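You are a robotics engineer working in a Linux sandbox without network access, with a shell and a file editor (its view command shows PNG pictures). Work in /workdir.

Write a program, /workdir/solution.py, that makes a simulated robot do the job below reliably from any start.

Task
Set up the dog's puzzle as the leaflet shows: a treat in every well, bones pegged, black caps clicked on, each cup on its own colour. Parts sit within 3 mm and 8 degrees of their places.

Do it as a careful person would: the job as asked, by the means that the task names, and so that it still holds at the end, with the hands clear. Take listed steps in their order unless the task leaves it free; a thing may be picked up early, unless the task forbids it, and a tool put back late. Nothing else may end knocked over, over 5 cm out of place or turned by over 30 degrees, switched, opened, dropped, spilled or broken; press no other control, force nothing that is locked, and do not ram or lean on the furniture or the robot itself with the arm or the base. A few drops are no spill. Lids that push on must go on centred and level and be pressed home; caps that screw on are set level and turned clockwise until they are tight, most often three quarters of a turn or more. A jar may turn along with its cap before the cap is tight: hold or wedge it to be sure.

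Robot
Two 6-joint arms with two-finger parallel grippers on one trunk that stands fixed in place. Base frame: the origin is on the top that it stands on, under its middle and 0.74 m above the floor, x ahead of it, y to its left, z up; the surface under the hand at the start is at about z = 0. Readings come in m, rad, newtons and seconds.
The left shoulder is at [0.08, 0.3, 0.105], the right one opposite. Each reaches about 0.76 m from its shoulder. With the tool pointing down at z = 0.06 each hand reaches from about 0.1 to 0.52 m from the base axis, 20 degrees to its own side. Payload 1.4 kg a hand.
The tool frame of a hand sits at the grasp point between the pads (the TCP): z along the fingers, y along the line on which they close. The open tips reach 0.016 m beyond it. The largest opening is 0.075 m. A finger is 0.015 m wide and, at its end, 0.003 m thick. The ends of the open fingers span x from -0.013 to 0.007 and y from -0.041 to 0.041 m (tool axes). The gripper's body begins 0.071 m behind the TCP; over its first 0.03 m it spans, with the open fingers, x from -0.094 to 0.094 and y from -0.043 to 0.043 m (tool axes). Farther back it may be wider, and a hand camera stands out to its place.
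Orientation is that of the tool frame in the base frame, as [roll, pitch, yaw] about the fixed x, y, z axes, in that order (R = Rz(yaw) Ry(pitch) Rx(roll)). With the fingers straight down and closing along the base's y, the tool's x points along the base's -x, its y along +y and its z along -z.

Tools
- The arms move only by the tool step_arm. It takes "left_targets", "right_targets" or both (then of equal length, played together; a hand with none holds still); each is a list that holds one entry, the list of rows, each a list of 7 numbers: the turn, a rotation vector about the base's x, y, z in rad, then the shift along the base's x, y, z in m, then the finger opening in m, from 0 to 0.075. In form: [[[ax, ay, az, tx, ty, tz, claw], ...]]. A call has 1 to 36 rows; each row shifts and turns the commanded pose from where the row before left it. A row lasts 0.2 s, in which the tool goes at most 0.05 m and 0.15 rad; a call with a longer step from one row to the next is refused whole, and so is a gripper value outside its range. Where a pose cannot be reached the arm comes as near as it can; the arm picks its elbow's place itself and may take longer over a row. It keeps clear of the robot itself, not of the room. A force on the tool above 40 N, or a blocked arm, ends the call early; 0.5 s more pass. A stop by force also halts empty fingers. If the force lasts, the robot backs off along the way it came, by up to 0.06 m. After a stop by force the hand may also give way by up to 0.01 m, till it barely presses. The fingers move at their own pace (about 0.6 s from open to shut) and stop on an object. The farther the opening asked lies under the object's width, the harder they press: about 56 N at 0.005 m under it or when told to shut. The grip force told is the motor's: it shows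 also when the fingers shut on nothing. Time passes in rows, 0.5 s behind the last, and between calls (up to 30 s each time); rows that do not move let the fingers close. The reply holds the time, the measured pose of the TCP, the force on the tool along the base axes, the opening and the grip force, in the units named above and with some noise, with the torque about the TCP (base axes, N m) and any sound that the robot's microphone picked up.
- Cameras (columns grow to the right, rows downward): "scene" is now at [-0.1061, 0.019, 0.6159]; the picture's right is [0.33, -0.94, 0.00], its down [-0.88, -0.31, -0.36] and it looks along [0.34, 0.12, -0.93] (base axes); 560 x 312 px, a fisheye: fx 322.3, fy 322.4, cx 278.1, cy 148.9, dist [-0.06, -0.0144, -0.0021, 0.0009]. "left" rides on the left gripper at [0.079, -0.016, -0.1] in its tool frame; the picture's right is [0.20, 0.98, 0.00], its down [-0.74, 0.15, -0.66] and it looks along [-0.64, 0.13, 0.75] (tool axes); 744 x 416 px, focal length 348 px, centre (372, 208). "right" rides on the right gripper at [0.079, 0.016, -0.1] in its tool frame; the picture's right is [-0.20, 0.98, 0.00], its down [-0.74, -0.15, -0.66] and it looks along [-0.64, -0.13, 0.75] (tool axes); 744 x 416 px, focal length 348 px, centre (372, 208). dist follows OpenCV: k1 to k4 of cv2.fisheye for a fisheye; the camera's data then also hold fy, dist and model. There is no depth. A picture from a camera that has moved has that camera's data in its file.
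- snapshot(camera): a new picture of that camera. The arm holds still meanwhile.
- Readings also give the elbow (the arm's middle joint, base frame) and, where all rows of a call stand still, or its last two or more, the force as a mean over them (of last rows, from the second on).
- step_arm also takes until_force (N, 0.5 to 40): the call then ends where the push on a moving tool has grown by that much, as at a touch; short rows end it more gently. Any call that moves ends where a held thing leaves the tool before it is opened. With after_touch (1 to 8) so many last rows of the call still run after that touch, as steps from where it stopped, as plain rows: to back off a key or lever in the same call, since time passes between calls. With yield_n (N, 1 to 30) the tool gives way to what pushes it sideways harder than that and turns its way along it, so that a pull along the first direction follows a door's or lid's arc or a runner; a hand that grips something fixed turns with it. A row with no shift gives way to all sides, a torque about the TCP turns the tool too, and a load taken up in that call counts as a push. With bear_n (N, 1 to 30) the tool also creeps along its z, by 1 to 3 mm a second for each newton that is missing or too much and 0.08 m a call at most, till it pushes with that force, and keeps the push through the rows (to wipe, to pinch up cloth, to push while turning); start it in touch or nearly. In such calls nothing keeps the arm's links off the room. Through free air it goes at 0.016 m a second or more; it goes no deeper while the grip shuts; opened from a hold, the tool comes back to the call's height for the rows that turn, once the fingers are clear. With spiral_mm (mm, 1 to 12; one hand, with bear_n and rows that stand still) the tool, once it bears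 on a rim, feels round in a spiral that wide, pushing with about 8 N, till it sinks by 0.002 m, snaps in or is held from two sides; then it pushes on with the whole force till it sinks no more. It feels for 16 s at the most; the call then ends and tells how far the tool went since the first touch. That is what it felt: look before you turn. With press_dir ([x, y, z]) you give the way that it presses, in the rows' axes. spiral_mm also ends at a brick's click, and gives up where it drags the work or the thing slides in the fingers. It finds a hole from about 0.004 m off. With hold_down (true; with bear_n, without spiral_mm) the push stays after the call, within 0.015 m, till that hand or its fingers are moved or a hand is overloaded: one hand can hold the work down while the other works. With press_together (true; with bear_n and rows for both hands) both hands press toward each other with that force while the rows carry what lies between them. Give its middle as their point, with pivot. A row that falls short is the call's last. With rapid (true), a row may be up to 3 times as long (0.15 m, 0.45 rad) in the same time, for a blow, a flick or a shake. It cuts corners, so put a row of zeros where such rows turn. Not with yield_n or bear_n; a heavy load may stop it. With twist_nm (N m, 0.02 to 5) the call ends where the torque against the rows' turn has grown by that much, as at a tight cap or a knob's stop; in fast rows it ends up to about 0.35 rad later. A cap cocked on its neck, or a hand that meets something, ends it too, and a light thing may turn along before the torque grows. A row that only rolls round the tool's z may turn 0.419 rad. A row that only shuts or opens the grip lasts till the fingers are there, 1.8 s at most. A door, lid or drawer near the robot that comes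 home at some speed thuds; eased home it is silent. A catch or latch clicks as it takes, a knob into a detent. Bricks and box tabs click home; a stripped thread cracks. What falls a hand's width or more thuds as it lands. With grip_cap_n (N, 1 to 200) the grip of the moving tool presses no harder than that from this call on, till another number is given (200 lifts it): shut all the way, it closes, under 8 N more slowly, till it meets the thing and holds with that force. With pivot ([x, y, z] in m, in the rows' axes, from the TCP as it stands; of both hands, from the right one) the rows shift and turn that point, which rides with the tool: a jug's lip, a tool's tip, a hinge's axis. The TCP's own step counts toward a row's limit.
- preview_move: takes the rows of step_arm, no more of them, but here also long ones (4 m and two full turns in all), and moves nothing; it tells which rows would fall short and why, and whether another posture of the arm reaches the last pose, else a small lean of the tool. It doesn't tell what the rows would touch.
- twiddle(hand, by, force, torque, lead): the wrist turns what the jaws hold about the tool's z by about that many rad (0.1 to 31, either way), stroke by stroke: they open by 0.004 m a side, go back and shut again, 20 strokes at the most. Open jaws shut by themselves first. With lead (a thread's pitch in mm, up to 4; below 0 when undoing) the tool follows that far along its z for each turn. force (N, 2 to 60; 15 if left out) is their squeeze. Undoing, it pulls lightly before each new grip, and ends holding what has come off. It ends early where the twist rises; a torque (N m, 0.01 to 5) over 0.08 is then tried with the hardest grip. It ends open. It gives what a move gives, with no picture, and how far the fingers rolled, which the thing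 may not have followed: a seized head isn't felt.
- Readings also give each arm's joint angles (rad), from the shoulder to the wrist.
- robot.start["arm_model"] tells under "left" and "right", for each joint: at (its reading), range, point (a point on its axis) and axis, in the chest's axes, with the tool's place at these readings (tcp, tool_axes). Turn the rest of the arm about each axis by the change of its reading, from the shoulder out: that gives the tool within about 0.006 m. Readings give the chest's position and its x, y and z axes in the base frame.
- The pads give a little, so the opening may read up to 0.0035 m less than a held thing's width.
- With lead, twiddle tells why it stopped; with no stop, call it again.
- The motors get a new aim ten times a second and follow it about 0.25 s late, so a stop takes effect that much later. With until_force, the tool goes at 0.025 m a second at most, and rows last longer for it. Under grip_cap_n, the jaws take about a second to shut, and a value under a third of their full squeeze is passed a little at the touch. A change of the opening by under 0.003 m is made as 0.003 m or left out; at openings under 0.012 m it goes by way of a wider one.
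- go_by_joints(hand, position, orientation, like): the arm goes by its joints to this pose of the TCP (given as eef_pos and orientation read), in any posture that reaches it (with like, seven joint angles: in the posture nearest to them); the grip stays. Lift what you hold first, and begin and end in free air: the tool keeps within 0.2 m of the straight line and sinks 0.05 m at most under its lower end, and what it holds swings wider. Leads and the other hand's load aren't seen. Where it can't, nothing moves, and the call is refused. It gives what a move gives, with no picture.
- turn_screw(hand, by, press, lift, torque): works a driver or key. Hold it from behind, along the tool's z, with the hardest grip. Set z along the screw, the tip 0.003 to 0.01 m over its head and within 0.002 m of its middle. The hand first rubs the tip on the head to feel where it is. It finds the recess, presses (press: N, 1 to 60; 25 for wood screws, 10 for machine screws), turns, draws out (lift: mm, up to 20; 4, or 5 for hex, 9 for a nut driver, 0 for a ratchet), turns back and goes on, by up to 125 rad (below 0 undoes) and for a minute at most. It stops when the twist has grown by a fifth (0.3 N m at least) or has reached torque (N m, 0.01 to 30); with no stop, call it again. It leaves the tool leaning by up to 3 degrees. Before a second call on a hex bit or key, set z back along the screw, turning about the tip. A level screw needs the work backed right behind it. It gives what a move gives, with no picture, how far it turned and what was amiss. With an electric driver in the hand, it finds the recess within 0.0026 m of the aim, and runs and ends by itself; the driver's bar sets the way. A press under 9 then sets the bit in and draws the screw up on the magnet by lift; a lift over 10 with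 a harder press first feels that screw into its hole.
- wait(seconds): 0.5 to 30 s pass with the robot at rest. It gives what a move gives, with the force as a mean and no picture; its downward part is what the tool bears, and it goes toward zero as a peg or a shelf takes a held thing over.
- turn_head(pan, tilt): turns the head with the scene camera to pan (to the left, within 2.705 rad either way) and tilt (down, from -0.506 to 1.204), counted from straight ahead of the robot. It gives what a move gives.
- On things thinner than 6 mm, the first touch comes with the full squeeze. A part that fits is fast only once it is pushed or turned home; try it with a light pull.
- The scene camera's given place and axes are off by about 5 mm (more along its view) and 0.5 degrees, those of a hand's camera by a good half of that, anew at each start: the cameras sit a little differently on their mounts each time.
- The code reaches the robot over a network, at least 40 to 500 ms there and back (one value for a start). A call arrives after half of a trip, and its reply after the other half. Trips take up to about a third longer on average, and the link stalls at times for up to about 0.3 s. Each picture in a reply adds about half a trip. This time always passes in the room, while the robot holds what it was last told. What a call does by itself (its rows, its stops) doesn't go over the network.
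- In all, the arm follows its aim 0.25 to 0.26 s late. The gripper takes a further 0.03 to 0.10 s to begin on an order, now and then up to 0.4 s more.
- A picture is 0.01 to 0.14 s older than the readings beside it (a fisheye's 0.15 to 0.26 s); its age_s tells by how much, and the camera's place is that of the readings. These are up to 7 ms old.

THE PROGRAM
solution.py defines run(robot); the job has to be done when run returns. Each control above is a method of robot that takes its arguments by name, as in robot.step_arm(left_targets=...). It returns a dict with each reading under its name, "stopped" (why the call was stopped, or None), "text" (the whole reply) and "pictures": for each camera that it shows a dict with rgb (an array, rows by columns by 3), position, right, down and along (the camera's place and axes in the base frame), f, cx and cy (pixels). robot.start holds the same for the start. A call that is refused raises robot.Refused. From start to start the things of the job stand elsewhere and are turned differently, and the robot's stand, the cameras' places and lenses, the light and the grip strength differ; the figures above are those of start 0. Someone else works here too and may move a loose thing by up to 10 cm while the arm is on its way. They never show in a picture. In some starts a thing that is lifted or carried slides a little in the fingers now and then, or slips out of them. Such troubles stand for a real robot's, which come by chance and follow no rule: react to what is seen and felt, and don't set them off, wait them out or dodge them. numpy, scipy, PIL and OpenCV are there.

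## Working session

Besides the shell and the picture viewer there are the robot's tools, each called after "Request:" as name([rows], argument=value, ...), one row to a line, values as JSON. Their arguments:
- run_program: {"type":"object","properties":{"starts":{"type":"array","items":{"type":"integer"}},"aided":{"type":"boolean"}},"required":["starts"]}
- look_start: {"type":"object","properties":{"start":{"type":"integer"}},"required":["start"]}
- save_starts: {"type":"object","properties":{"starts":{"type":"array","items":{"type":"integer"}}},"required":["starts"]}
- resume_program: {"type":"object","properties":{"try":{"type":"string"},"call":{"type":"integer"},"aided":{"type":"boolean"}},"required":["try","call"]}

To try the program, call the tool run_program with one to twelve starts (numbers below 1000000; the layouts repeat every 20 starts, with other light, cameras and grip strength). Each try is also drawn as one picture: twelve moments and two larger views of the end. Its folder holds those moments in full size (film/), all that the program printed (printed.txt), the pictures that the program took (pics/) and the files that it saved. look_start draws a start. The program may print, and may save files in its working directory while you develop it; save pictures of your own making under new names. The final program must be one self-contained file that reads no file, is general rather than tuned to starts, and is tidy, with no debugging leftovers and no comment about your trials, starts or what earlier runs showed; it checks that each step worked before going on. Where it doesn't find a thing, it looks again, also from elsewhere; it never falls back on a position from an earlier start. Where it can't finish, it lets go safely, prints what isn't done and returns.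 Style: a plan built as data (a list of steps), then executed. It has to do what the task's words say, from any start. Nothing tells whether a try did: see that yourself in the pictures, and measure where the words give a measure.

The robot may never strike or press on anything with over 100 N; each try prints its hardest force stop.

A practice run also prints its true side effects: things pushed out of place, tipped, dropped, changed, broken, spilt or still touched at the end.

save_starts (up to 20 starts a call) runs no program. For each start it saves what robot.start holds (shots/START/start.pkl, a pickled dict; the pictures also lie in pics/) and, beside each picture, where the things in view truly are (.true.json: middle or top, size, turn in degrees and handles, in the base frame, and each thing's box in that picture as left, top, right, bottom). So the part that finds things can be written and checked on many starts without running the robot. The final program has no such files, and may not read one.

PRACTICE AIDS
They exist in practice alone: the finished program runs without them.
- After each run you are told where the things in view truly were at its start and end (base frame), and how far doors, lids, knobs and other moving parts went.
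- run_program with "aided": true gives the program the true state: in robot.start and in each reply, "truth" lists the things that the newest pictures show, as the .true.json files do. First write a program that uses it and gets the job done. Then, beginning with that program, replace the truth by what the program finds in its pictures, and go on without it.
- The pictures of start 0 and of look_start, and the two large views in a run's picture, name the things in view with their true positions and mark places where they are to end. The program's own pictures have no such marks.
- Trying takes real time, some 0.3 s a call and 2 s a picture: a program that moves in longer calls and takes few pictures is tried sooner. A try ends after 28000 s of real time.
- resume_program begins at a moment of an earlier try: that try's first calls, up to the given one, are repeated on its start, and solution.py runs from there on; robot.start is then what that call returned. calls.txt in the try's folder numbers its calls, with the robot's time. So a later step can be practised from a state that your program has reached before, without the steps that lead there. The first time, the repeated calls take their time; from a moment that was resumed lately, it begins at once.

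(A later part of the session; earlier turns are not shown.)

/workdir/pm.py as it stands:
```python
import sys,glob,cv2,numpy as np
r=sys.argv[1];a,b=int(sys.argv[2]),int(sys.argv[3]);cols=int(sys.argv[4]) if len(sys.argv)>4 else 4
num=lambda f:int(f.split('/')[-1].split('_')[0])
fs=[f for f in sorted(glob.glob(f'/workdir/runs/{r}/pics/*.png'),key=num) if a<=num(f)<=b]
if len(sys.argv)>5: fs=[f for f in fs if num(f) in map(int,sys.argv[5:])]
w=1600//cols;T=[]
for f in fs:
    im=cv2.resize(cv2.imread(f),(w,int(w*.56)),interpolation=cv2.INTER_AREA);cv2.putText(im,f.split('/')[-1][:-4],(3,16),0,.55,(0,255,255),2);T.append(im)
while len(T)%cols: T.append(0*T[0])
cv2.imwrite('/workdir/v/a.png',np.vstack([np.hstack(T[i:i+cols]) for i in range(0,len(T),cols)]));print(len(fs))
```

View /workdir/runs/036_start373/film.png

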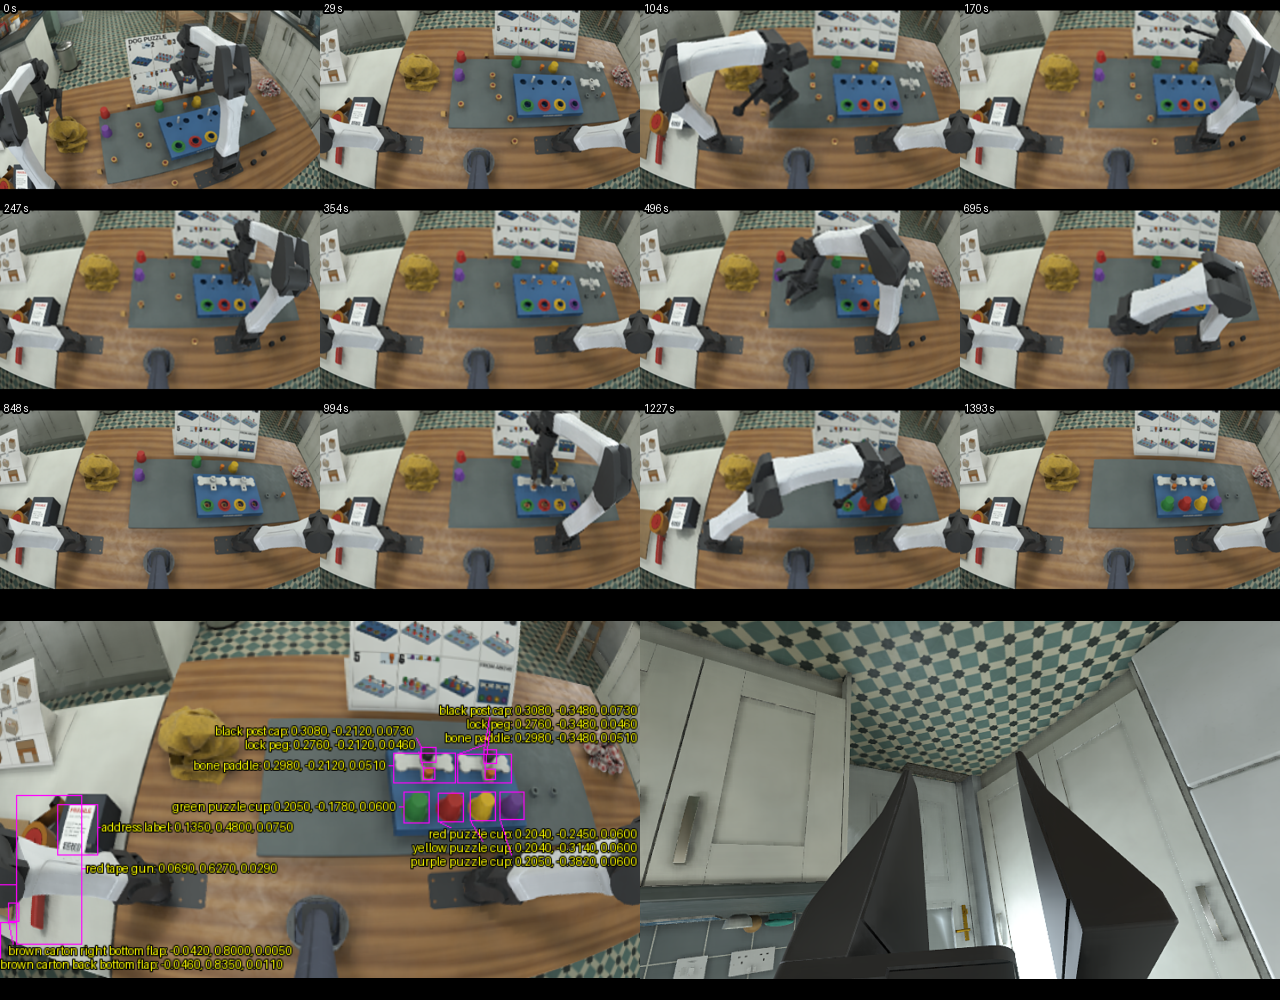

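Request:
run_program(starts=[383,384,385,388,390,392,394,397], aided=false)

```text
start 383: the program ran to its end; ended at 1556 s after 693 calls; force stops 0; side effects: none; picture: runs/037_start383/film.png
truly, at the start (base frame, m): marrow treat middle [0.263, 0.205, 0.018], turned 177.0 degrees; marrow treat middle [0.264, 0.243, 0.018], turned -3.0 degrees; marrow treat middle [0.199, 0.188, 0.018], turned -173.0 degrees; marrow treat middle [0.129, 0.159, 0.009], turned -48.0 degrees; marrow treat middle [0.446, 0.322, 0.018], turned 179.0 degrees; marrow treat middle [0.289, 0.288, 0.018], turned 170.0 degrees; marrow treat middle [0.313, 0.33, 0.018], turned -144.0 degrees; marrow treat middle [0.293, 0.144, 0.018], turned -90.0 degrees; green puzzle cup middle [0.486, -0.122, 0.03], turned -6.0 degrees; red puzzle cup middle [0.45, 0.245, 0.03], turned -54.0 degrees; yellow puzzle cup middle [0.474, 0.072, 0.03], turned 120.0 degrees; purple puzzle cup middle [0.372, 0.195, 0.03], turned 131.0 degrees; bone paddle middle [0.408, -0.247, 0.021], turned 155.0 degrees; lock peg middle [0.422, -0.111, 0.028], turned -136.0 degrees; bone paddle middle [0.343, -0.384, 0.021], turned -48.0 degrees; lock peg middle [0.305, -0.29, 0.028], turned -90.0 degrees
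truly, at the end (base frame, m): marrow treat middle [0.256, 0.072, 0.027], turned 158.0 degrees; green puzzle cup middle [0.254, 0.072, 0.06], turned 53.0 degrees; red puzzle cup middle [0.254, 0.004, 0.06], turned -109.0 degrees; yellow puzzle cup middle [0.254, -0.064, 0.06], turned 57.0 degrees; purple puzzle cup middle [0.254, -0.131, 0.06], turned 87.0 degrees; bone paddle middle [0.347, 0.039, 0.051], turned -90.0 degrees; lock peg middle [0.325, 0.038, 0.046], turned -162.0 degrees; bone paddle middle [0.347, -0.098, 0.051], turned -93.0 degrees; lock peg middle [0.326, -0.098, 0.046], turned 102.0 degrees; black post cap middle [0.358, 0.038, 0.073], turned -158.0 degrees; black post cap middle [0.358, -0.098, 0.073], turned 11.0 degrees
peg 2: the peg doesn't go in
peg 2: the peg has swung in the fingers
peg 2: the right arm stopped: stopped in row 9 (right hand): the held thing left the tool; the commanded pose is now the measured one
peg 2: the peg doesn't go in

start 384: the program ran to its end; ended at 925 s after 401 calls; force stops 0; side effects: none; picture: runs/037_start384/film.png
truly, at the start (base frame, m): marrow treat middle [0.162, 0.194, 0.009], turned -17.0 degrees; marrow treat middle [0.23, 0.32, 0.018], turned 101.0 degrees; marrow treat middle [0.25, 0.261, 0.018], turned 64.0 degrees; marrow treat middle [0.324, 0.385, 0.018], turned -73.0 degrees; marrow treat middle [0.4, 0.283, 0.018], turned -178.0 degrees; marrow treat middle [0.298, 0.255, 0.018], turned -90.0 degrees; marrow treat middle [0.345, 0.283, 0.018], turned 130.0 degrees; green puzzle cup middle [0.464, 0.073, 0.03], turned 139.0 degrees; red puzzle cup middle [0.425, 0.397, 0.03], turned 151.0 degrees; yellow puzzle cup middle [0.344, 0.218, 0.03],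 turned 88.0 degrees; purple puzzle cup middle [0.519, 0.305, 0.026], turned 116.0 degrees; bone paddle middle [0.455, -0.23, 0.021], turned -90.0 degrees; lock peg middle [0.493, -0.058, 0.028], turned -71.0 degrees; bone paddle middle [0.37, -0.23, 0.021], turned -90.0 degrees; lock peg middle [0.297, -0.311, 0.028], turned -90.0 degrees; black post cap middle [0.149, -0.187, 0.009], turned 157.0 degrees
truly, at the end (base frame, m): green puzzle cup middle [0.254, 0.122, 0.06], turned 92.0 degrees; red puzzle cup middle [0.254, 0.054, 0.06], turned 71.0 degrees; yellow puzzle cup middle [0.254, -0.014, 0.06], turned 42.0 degrees; purple puzzle cup middle [0.255, -0.083, 0.06], turned 56.0 degrees; bone paddle middle [0.347, 0.088, 0.051], turned -90.0 degrees; lock peg middle [0.326, -0.048, 0.046], turned -88.0 degrees; bone paddle middle [0.348, -0.048, 0.051], turned -92.0 degrees; lock peg middle [0.326, 0.088, 0.046], turned -84.0 degrees; black post cap middle [0.358, 0.088, 0.073], turned -23.0 degrees; black post cap middle [0.358, -0.048, 0.073], turned 78.0 degrees

start 385: the program ran to its end; ended at 1293 s after 508 calls; force stops 0; side effects: none; picture: runs/037_start385/film.png
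truly, at the start (base frame, m): marrow treat middle [0.273, 0.221, 0.018], turned -72.0 degrees; marrow treat middle [0.231, 0.372, 0.013], turned -10.0 degrees; marrow treat middle [0.124, 0.15, 0.009], turned -71.0 degrees; marrow treat middle [0.275, 0.275, 0.018], turned 162.0 degrees; marrow treat middle [0.412, 0.289, 0.018], turned -46.0 degrees; marrow treat middle [0.402, 0.372, 0.013], turned -74.0 degrees; marrow treat middle [0.521, 0.211, 0.011], turned -88.0 degrees; marrow treat middle [0.445, 0.354, 0.018], turned 103.0 degrees; green puzzle cup middle [0.376, 0.189, 0.03], turned 157.0 degrees; red puzzle cup middle [0.35, 0.28, 0.03], turned 102.0 degrees; yellow puzzle cup middle [0.456, 0.105, 0.03], turned 147.0 degrees; purple puzzle cup middle [0.512, 0.273, 0.027], turned -85.0 degrees; bone paddle middle [0.483, -0.348, 0.021], turned 72.0 degrees; lock peg middle [0.455, 0.01, 0.028], turned -150.0 degrees; bone paddle middle [0.37, -0.28, 0.021], turned -90.0 degrees; lock peg middle [0.388, -0.365, 0.028], turned -79.0 degrees
truly, at the end (base frame, m): green puzzle cup middle [0.254, 0.072, 0.06], turned 131.0 degrees; red puzzle cup middle [0.253, 0.004, 0.06], turned 53.0 degrees; yellow puzzle cup middle [0.254, -0.064, 0.06], turned 118.0 degrees; purple puzzle cup middle [0.253, -0.132, 0.06], turned -105.0 degrees; bone paddle middle [0.348, -0.098, 0.051], turned -89.0 degrees; lock peg middle [0.326, -0.098, 0.046], turned -161.0 degrees; bone paddle middle [0.347, 0.039, 0.051], turned -91.0 degrees; lock peg middle [0.326, 0.038, 0.046], turned -75.0 degrees; black post cap middle [0.358, 0.038, 0.073], turned 165.0 degrees; black post cap middle [0.358, -0.098, 0.073], turned -111.0 degrees
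treat 1: the treat is not where it was seen

start 388: the program ran to its end; ended at 975 s after 425 calls; force stops 0; side effects: none; picture: runs/037_start388/film.png
truly, at the start (base frame, m): marrow treat middle [0.08, 0.142, 0.009], turned -82.0 degrees; marrow treat middle [0.276, 0.352, 0.018], turned -167.0 degrees; marrow treat middle [0.097, 0.101, 0.009], turned -172.0 degrees; marrow treat middle [0.231, 0.273, 0.018], turned 168.0 degrees; marrow treat middle [0.365, 0.32, 0.018], turned -26.0 degrees; marrow treat middle [0.298, 0.31, 0.018], turned 160.0 degrees; marrow treat middle [0.485, 0.312, 0.018], turned -114.0 degrees; marrow treat middle [0.293, 0.144, 0.018], turned -90.0 degrees; green puzzle cup middle [0.465, 0.158, 0.03], turned 116.0 degrees; red puzzle cup middle [0.358, 0.232, 0.03], turned 163.0 degrees; yellow puzzle cup middle [0.447, 0.04, 0.03], turned -88.0 degrees; purple puzzle cup middle [0.421, 0.356, 0.03], turned 156.0 degrees; bone paddle middle [0.484, -0.342, 0.021], turned 104.0 degrees; lock peg middle [0.449, -0.105, 0.028], turned 54.0 degrees; bone paddle middle [0.37, -0.28, 0.021], turned -90.0 degrees; lock peg middle [0.305, -0.29, 0.028], turned -90.0 degrees
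truly, at the end (base frame, m): green puzzle cup middle [0.254, 0.072, 0.06], turned 155.0 degrees; red puzzle cup middle [0.254, 0.005, 0.06], turned 112.0 degrees; yellow puzzle cup middle [0.255, -0.064, 0.06], turned -142.0 degrees; purple puzzle cup middle [0.254, -0.131, 0.06], turned 85.0 degrees; bone paddle middle [0.348, 0.039, 0.051], turned -91.0 degrees; lock peg middle [0.326, 0.039, 0.046], turned 36.0 degrees; bone paddle middle [0.348, -0.098, 0.051], turned -90.0 degrees; lock peg middle [0.326, -0.098, 0.046], turned -92.0 degrees; black post cap middle [0.358, 0.038, 0.073], turned -79.0 degrees; black post cap middle [0.358, -0.098, 0.073], turned -9.0 degrees
bone 1: the bone is not where it was seen

start 390: the program ran to its end; ended at 1008 s after 423 calls; force stops 0; side effects: none; picture: runs/037_start390/film.png
truly, at the start (base frame, m): marrow treat middle [0.169, -0.024, 0.013], turned -7.0 degrees; marrow treat middle [0.159, -0.089, 0.011], turned 94.0 degrees; marrow treat middle [0.259, 0.158, 0.018], turned 21.0 degrees; marrow treat middle [0.262, 0.036, 0.018], turned 174.0 degrees; marrow treat middle [0.302, 0.158, 0.018], turned -127.0 degrees; marrow treat middle [0.387, 0.114, 0.018], turned -104.0 degrees; marrow treat middle [0.298, 0.005, 0.018], turned -90.0 degrees; marrow treat middle [0.293, -0.056, 0.018], turned -90.0 degrees; green puzzle cup middle [0.45, -0.069, 0.03], turned -91.0 degrees; red puzzle cup middle [0.324, 0.058, 0.03], turned 89.0 degrees; yellow puzzle cup middle [0.353, -0.042, 0.03], turned 111.0 degrees; purple puzzle cup middle [0.419, 0.045, 0.03], turned -40.0 degrees; bone paddle middle [0.455, -0.48, 0.021], turned -90.0 degrees; lock peg middle [0.437, -0.35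, 0.028], turned -43.0 degrees; bone paddle middle [0.37, -0.48, 0.021], turned -90.0 degrees; black post cap middle [0.093, -0.461, 0.009], turned -156.0 degrees
truly, at the end (base frame, m): green puzzle cup middle [0.254, -0.127, 0.06], turned -58.0 degrees; red puzzle cup middle [0.254, -0.196, 0.06], turned 67.0 degrees; yellow puzzle cup middle [0.254, -0.264, 0.06], turned 97.0 degrees; purple puzzle cup middle [0.255, -0.333, 0.06], turned -108.0 degrees; bone paddle middle [0.348, -0.161, 0.051], turned -91.0 degrees; lock peg middle [0.326, -0.161, 0.046], turned -41.0 degrees; bone paddle middle [0.348, -0.298, 0.051], turned -90.0 degrees; lock peg middle [0.326, -0.299, 0.046], turned 99.0 degrees; black post cap middle [0.358, -0.162, 0.073], turned 41.0 degrees; black post cap middle [0.358, -0.298, 0.073], turned -48.0 degrees
truly, parts that move: brown carton right bottom flap turns from 90 (shut) to 0 (open) degrees: -0 at the start, -0 to -0 on the way, -0 at the end; brown carton back top flap turns from 90 (shut) to 0 (open) degrees: 0 at the start, 0 to 0 on the way, 0 at the end; brown carton back wall turns from 90 (shut) to 0 (open) degrees: 178 at the start, 178 to 178 on the way, 178 at the end
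cap 2: the cap is not where it was seen
cap 2: the cap is not where it was seen

start 392: the program ran to its end; ended at 961 s after 399 calls; force stops 0; side effects: none; picture: runs/037_start392/film.png
truly, at the start (base frame, m): marrow treat middle [0.235, 0.351, 0.018], turned 65.0 degrees; marrow treat middle [0.185, 0.187, 0.018], turned -32.0 degrees; marrow treat middle [0.272, 0.207, 0.018], turned -143.0 degrees; marrow treat middle [0.181, 0.1, 0.018], turned -67.0 degrees; marrow treat middle [0.314, 0.277, 0.018], turned 127.0 degrees; marrow treat middle [0.408, 0.31, 0.018], turned 13.0 degrees; marrow treat middle [0.446, 0.239, 0.018], turned 28.0 degrees; marrow treat middle [0.301, 0.355, 0.018], turned -36.0 degrees; green puzzle cup middle [0.475, 0.153, 0.03], turned -173.0 degrees; red puzzle cup middle [0.358, 0.218, 0.03], turned -144.0 degrees; yellow puzzle cup middle [0.47, -0.009, 0.03], turned 49.0 degrees; purple puzzle cup middle [0.488, 0.327, 0.03], turned -137.0 degrees; bone paddle middle [0.47, -0.262, 0.021], turned -93.0 degrees; lock peg middle [0.45, -0.107, 0.028], turned -171.0 degrees; bone paddle middle [0.37, -0.28, 0.021], turned -90.0 degrees; lock peg middle [0.305, -0.29, 0.028], turned -90.0 degrees
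truly, at the end (base frame, m): green puzzle cup middle [0.255, 0.072, 0.06], turned -137.0 degrees; red puzzle cup middle [0.255, 0.004, 0.06], turned 175.0 degrees; yellow puzzle cup middle [0.255, -0.063, 0.06], turned 69.0 degrees; purple puzzle cup middle [0.254, -0.131, 0.06], turned 155.0 degrees; bone paddle middle [0.348, 0.039, 0.051], turned -91.0 degrees; lock peg middle [0.326, -0.098, 0.046], turned 160.0 degrees; bone paddle middle [0.348, -0.097, 0.051], turned -90.0 degrees; lock peg middle [0.326, 0.038, 0.046], turned -94.0 degrees; black post cap middle [0.358, 0.038, 0.073], turned 133.0 degrees; black post cap middle [0.358, -0.098, 0.073], turned 125.0 degrees
treat 8: the treat is not where it was seen
cap 1: the right arm stopped: out of reach

start 394: the program ran to its end; ended at 1251 s after 502 calls; force stops 0; side effects: none; picture: runs/037_start394/film.png
truly, at the start (base frame, m): marrow treat middle [0.114, 0.222, 0.011], turned 97.0 degrees; marrow treat middle [0.217, 0.193, 0.018], turned 155.0 degrees; marrow treat middle [0.132, 0.162, 0.018], turned -12.0 degrees; marrow treat middle [0.433, 0.398, 0.018], turned -143.0 degrees; marrow treat middle [0.383, 0.277, 0.018], turned 24.0 degrees; marrow treat middle [0.269, 0.275, 0.018], turned -52.0 degrees; green puzzle cup middle [0.409, 0.161, 0.03], turned -64.0 degrees; red puzzle cup middle [0.325, 0.31, 0.03], turned -90.0 degrees; yellow puzzle cup middle [0.428, -0.056, 0.03], turned 12.0 degrees; purple puzzle cup middle [0.305, 0.375, 0.03], turned 161.0 degrees; bone paddle middle [0.424, -0.215, 0.021], turned -81.0 degrees; lock peg middle [0.427, 0.039, 0.028], turned 71.0 degrees; bone paddle middle [0.293, -0.332, 0.021], turned 61.0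 degrees; lock peg middle [0.356, -0.23, 0.028], turned 172.0 degrees; black post cap middle [0.056, -0.156, 0.009], turned -141.0 degrees; black post cap middle [0.191, -0.339, 0.018], turned 89.0 degrees
truly, at the end (base frame, m): green puzzle cup middle [0.205, 0.123, 0.06], turned -122.0 degrees; red puzzle cup middle [0.204, 0.054, 0.06], turned -152.0 degrees; yellow puzzle cup middle [0.204, -0.013, 0.06], turned 68.0 degrees; purple puzzle cup middle [0.204, -0.082, 0.06], turned 53.0 degrees; bone paddle middle [0.297, 0.088, 0.051], turned -91.0 degrees; lock peg middle [0.276, -0.048, 0.046], turned 154.0 degrees; bone paddle middle [0.298, -0.048, 0.051], turned -90.0 degrees; lock peg middle [0.276, 0.088, 0.046], turned 157.0 degrees; black post cap middle [0.308, 0.088, 0.073], turned -148.0 degrees; black post cap middle [0.308, -0.048, 0.073], turned -164.0 degrees
treat 8: the treat is not where it was seen

start 397: the program ran to its end; ended at 956 s after 410 calls; force stops 0; side effects: none; picture: runs/037_start397/film.png
truly, at the start (base frame, m): marrow treat middle [0.189, 0.201, 0.018], turned -94.0 degrees; marrow treat middle [0.182, 0.262, 0.018], turned -138.0 degrees; marrow treat middle [0.088, 0.162, 0.009], turned -51.0 degrees; marrow treat middle [0.318, 0.323, 0.018], turned -72.0 degrees; marrow treat middle [0.231, 0.29, 0.018], turned 90.0 degrees; marrow treat middle [0.329, 0.389, 0.018], turned -95.0 degrees; marrow treat middle [0.305, 0.276, 0.018], turned 34.0 degrees; green puzzle cup middle [0.435, 0.146, 0.03], turned 54.0 degrees; yellow puzzle cup middle [0.325, 0.22, 0.03], turned -90.0 degrees; purple puzzle cup middle [0.41, 0.408, 0.03], turned -105.0 degrees; bone paddle middle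 [0.405, -0.23, 0.021], turned -90.0 degrees; lock peg middle [0.405, 0.077, 0.028], turned 54.0 degrees; bone paddle middle [0.304, -0.23, 0.021], turned -99.0 degrees; lock peg middle [0.333, -0.34, 0.028], turned -88.0 degrees; black post cap middle [0.134, -0.163, 0.018], turned 83.0 degrees; black post cap middle [0.199, -0.323, 0.018], turned -105.0 degrees
truly, at the end (base frame, m): green puzzle cup middle [0.205, 0.122, 0.06], turned 94.0 degrees; red puzzle cup middle [0.203, 0.054, 0.06], turned -72.0 degrees; yellow puzzle cup middle [0.204, -0.014, 0.06], turned -138.0 degrees; purple puzzle cup middle [0.204, -0.081, 0.06], turned 176.0 degrees; bone paddle middle [0.298, -0.047, 0.051], turned -90.0 degrees; lock peg middle [0.276, 0.088, 0.046], turned 54.0 degrees; bone paddle middle [0.298, 0.088, 0.051], turned -90.0 degrees; lock peg middle [0.276, -0.047, 0.046], turned 60.0 degrees; black post cap middle [0.308, -0.048, 0.073], turned 107.0 degrees; black post cap middle [0.308, 0.088, 0.073], turned 96.0 degrees
```

```bash
cd /workdir; cmp solution.py /tmp/tidy_run36.py && cmp solution.py runs/037_start383/solution.py && echo same; rm -f v/w1x.png v/w2x.png; python3 wells2.py v/w1.png '037_start38*' > /tmp/w1.txt 2>&1 & python3 wells2.py v/w2.png '037_start39*'; wait; cat /tmp/w1.txt; python3 -c "
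import cv2,numpy as np,os
L=[cv2.imread(f) for f in ('v/w1.png','v/w2.png')]
X=[cv2.imread(f) for f in ('v/w1x.png','v/w2x.png') if os.path.exists(f)]
cv2.imwrite('v/a.png',np.vstack(L+[np.full((12,L[0].shape[1],3),255,np.uint8)]+X))"
```

```text
same
runs/037_start390 8
runs/037_start392 7
runs/037_start394 8
runs/037_start397 7
runs/037_start383 8
runs/037_start384 8
runs/037_start385 8
runs/037_start388 6
```

View /workdir/v/a.png

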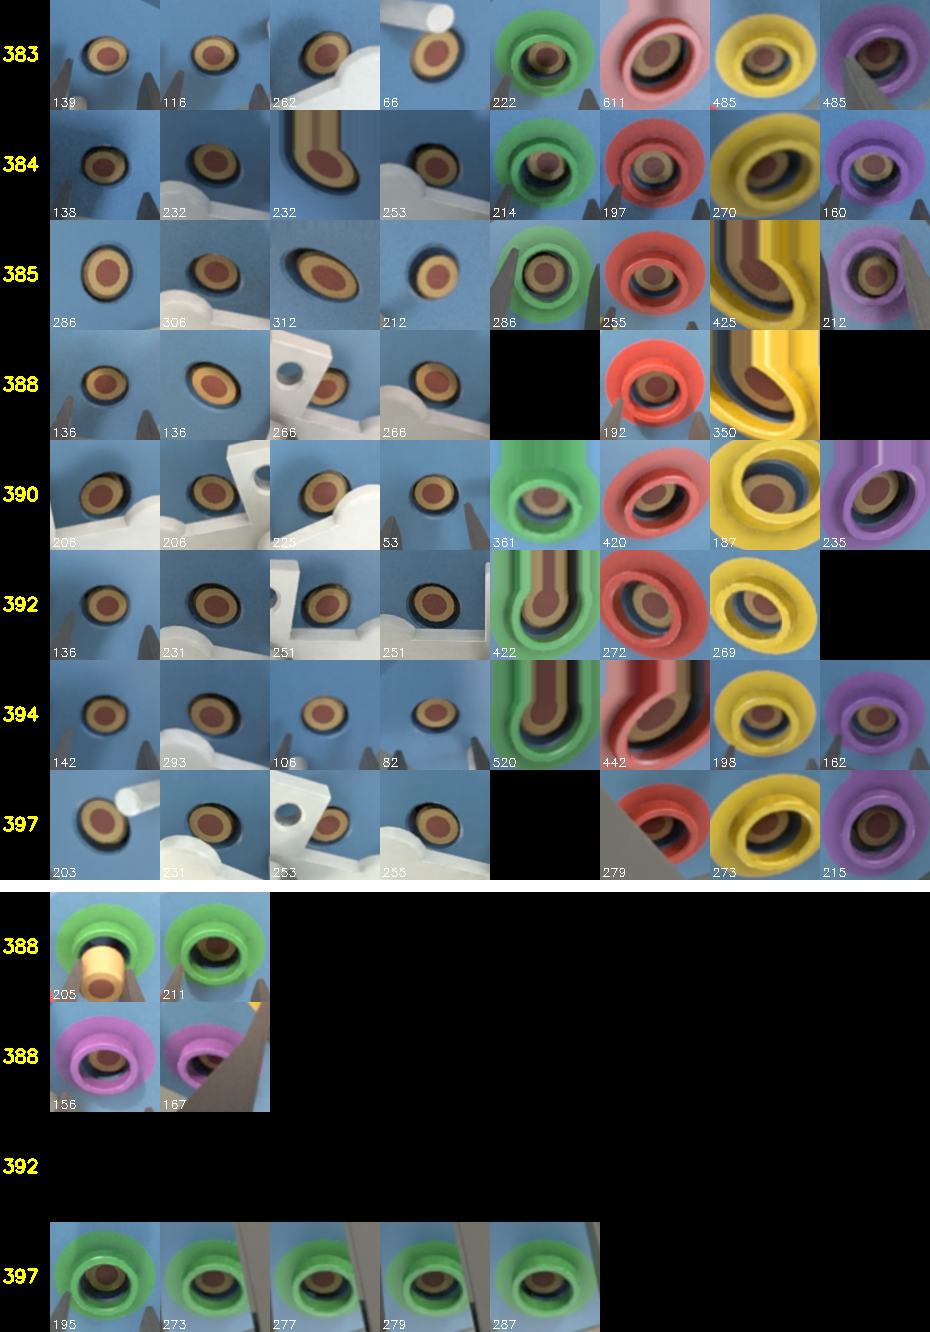

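View /workdir/runs/037_start383/film.png

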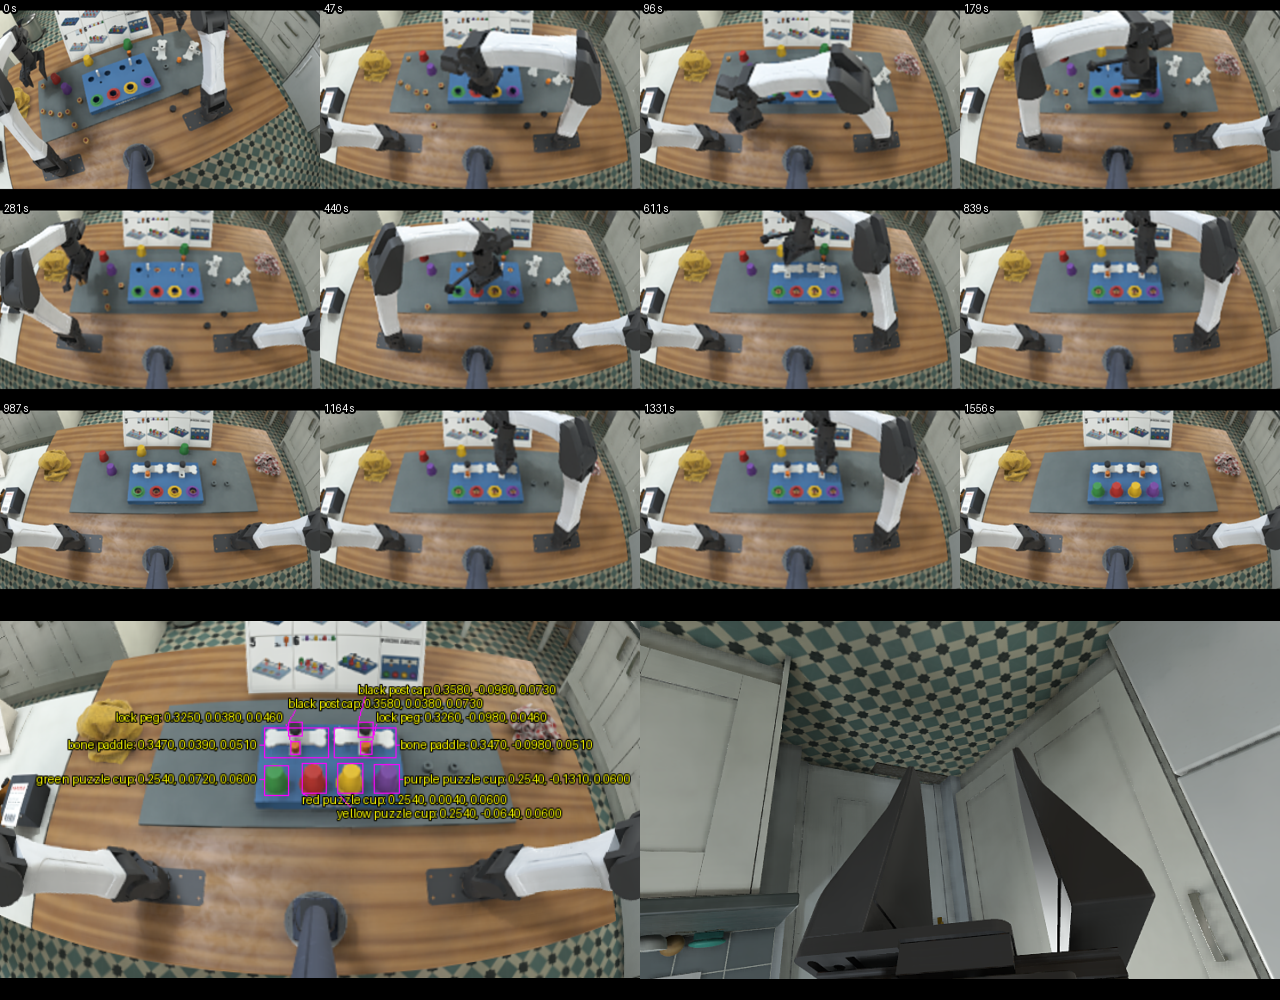

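```bash
cd /workdir; python3 pm.py 037_start392 138 215 4; cp v/a.png v/b.png; python3 pm.py 037_start383 340 600 8
```

```text
18
56
```

View /workdir/v/b.png

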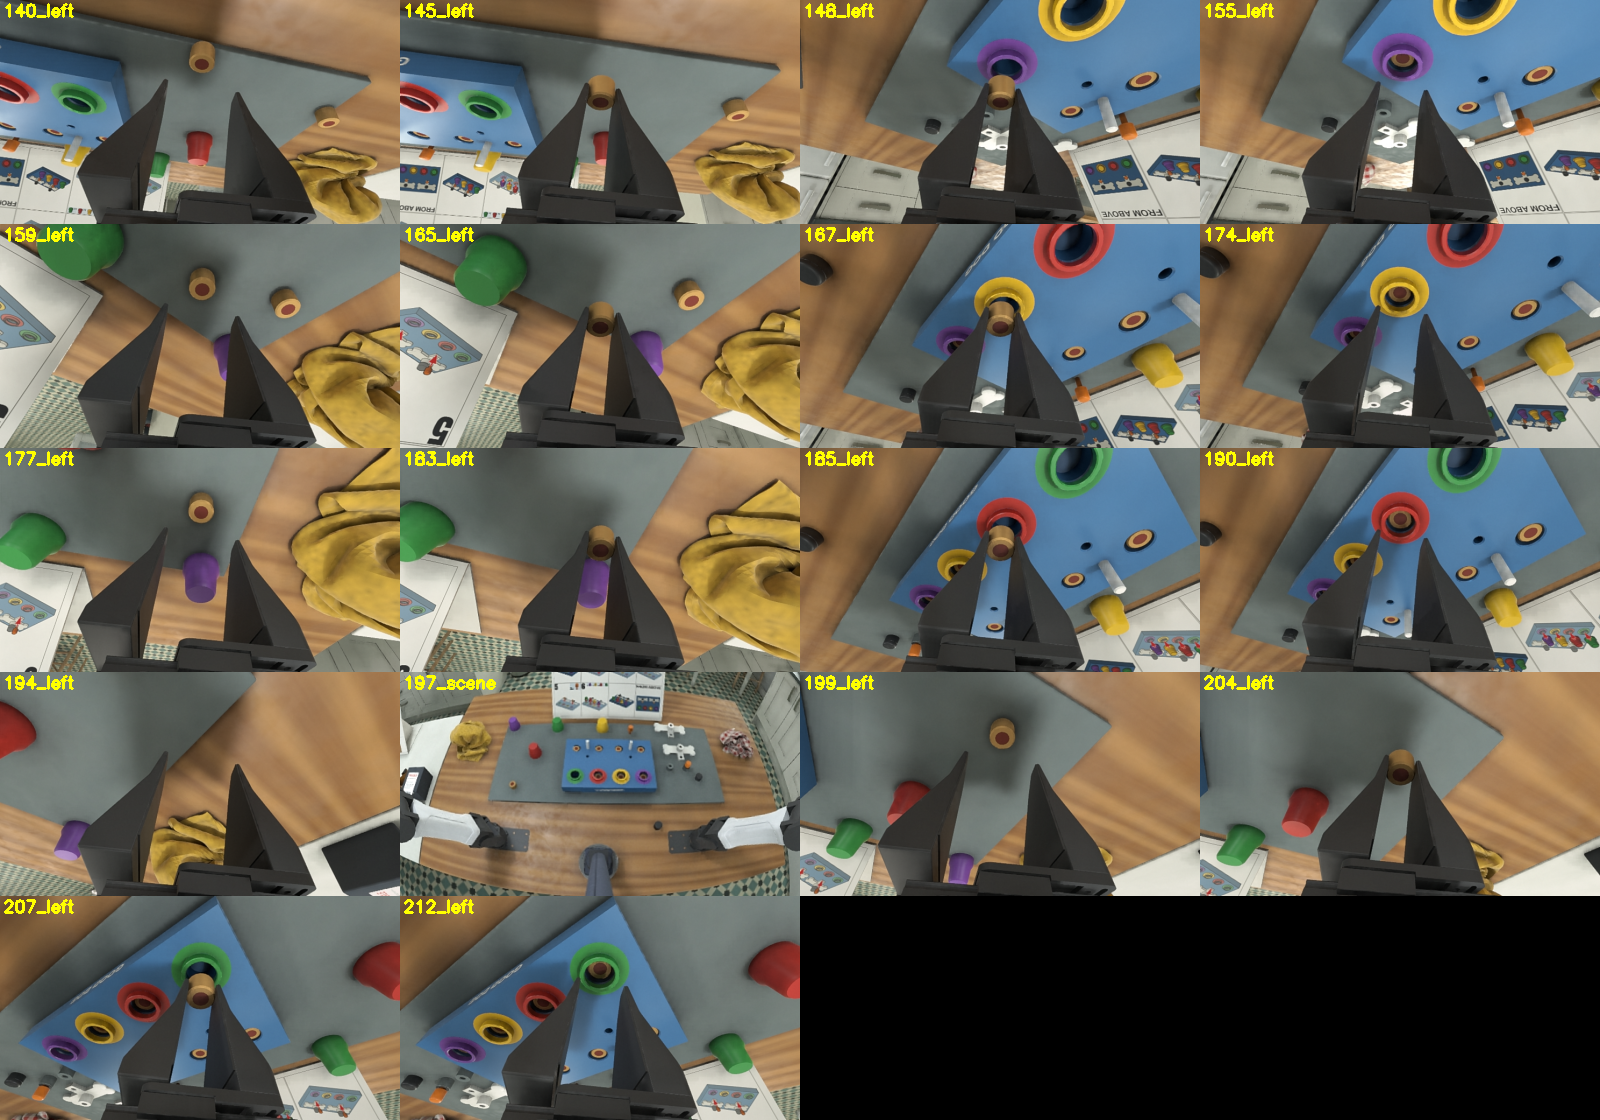

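View /workdir/v/a.png

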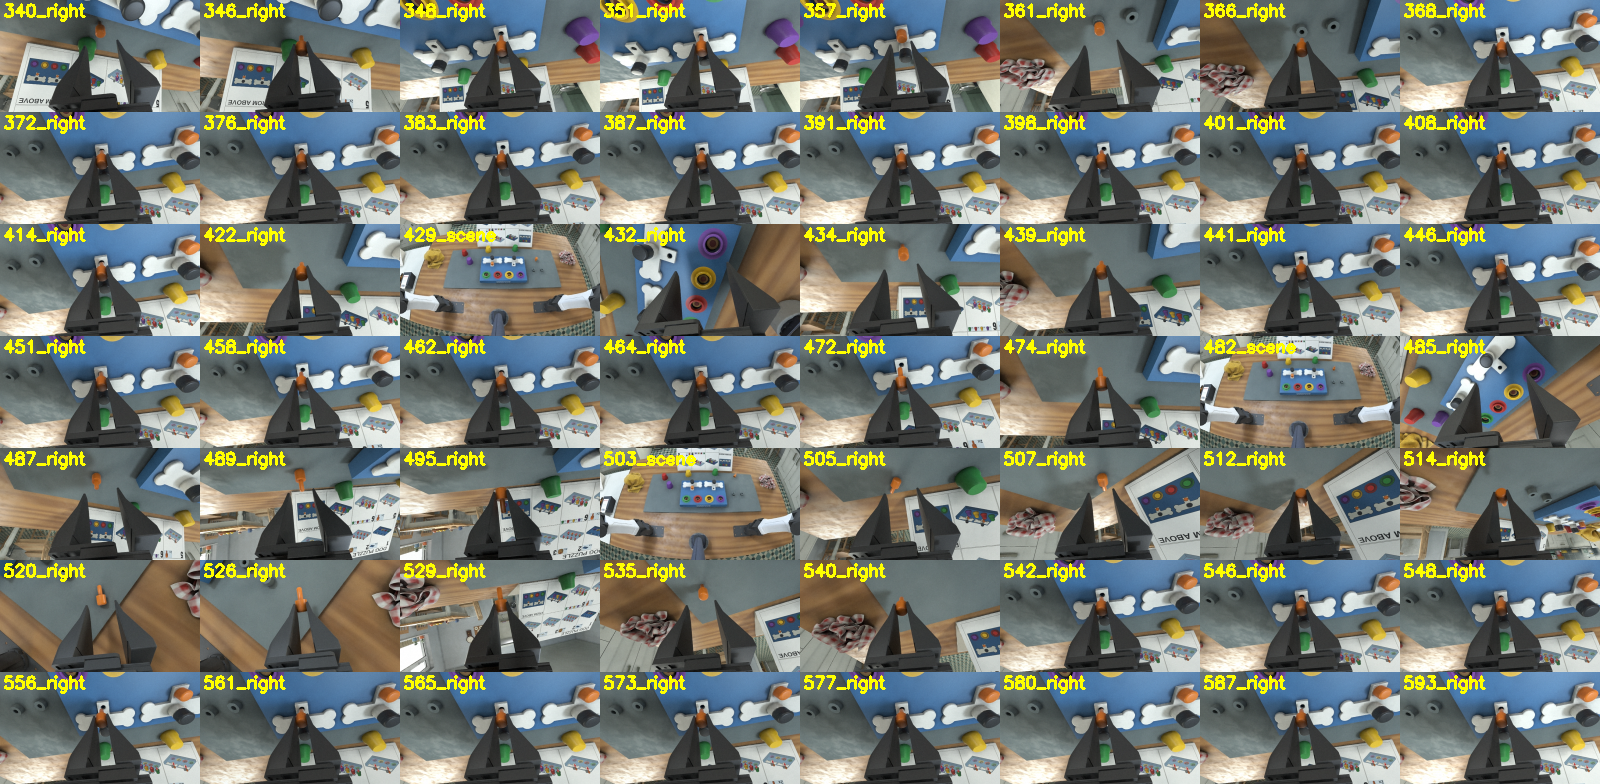

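```bash
cd /workdir; cmp solution.py runs/036_start362/solution.py && cmp solution.py runs/037_start397/solution.py && echo "same file as in all 20 tries"; head -6 solution.py; grep -nE '#D|\blog\(|keep\(|truth|pickle|open\(|trial|earlier run' solution.py | grep -v 'np.log'; cat runs/03[67]_start*/printed.txt | sed 's/^[^:]*: //; s/stopped in row.*the held thing left the tool.*/held thing left the tool/' | sort | uniq -c
```

```text
same file as in all 20 tries
"""Sets up the dog's puzzle in the leaflet's order: treats, bones, caps, pegs, cups.

The head camera tells roughly where things are, and a few looks at the board calibrate each arm.
The hand cameras then fit a part's outline before it is gripped, in the fingers and on its seat.
Lengths are in m, angles in rad, and a pose is a pair (position, rotation matrix) in the base frame.
"""
      1 the bone is not where it was seen
      3 the cap is not where it was seen
      1 the left arm stopped: held thing left the tool
      1 the left arm stopped: out of reach
      2 the peg doesn't go in
      1 the peg has swung in the fingers
      2 the right arm stopped: held thing left the tool
      1 the right arm stopped: out of reach
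      8 the treat is not where it was seen
```

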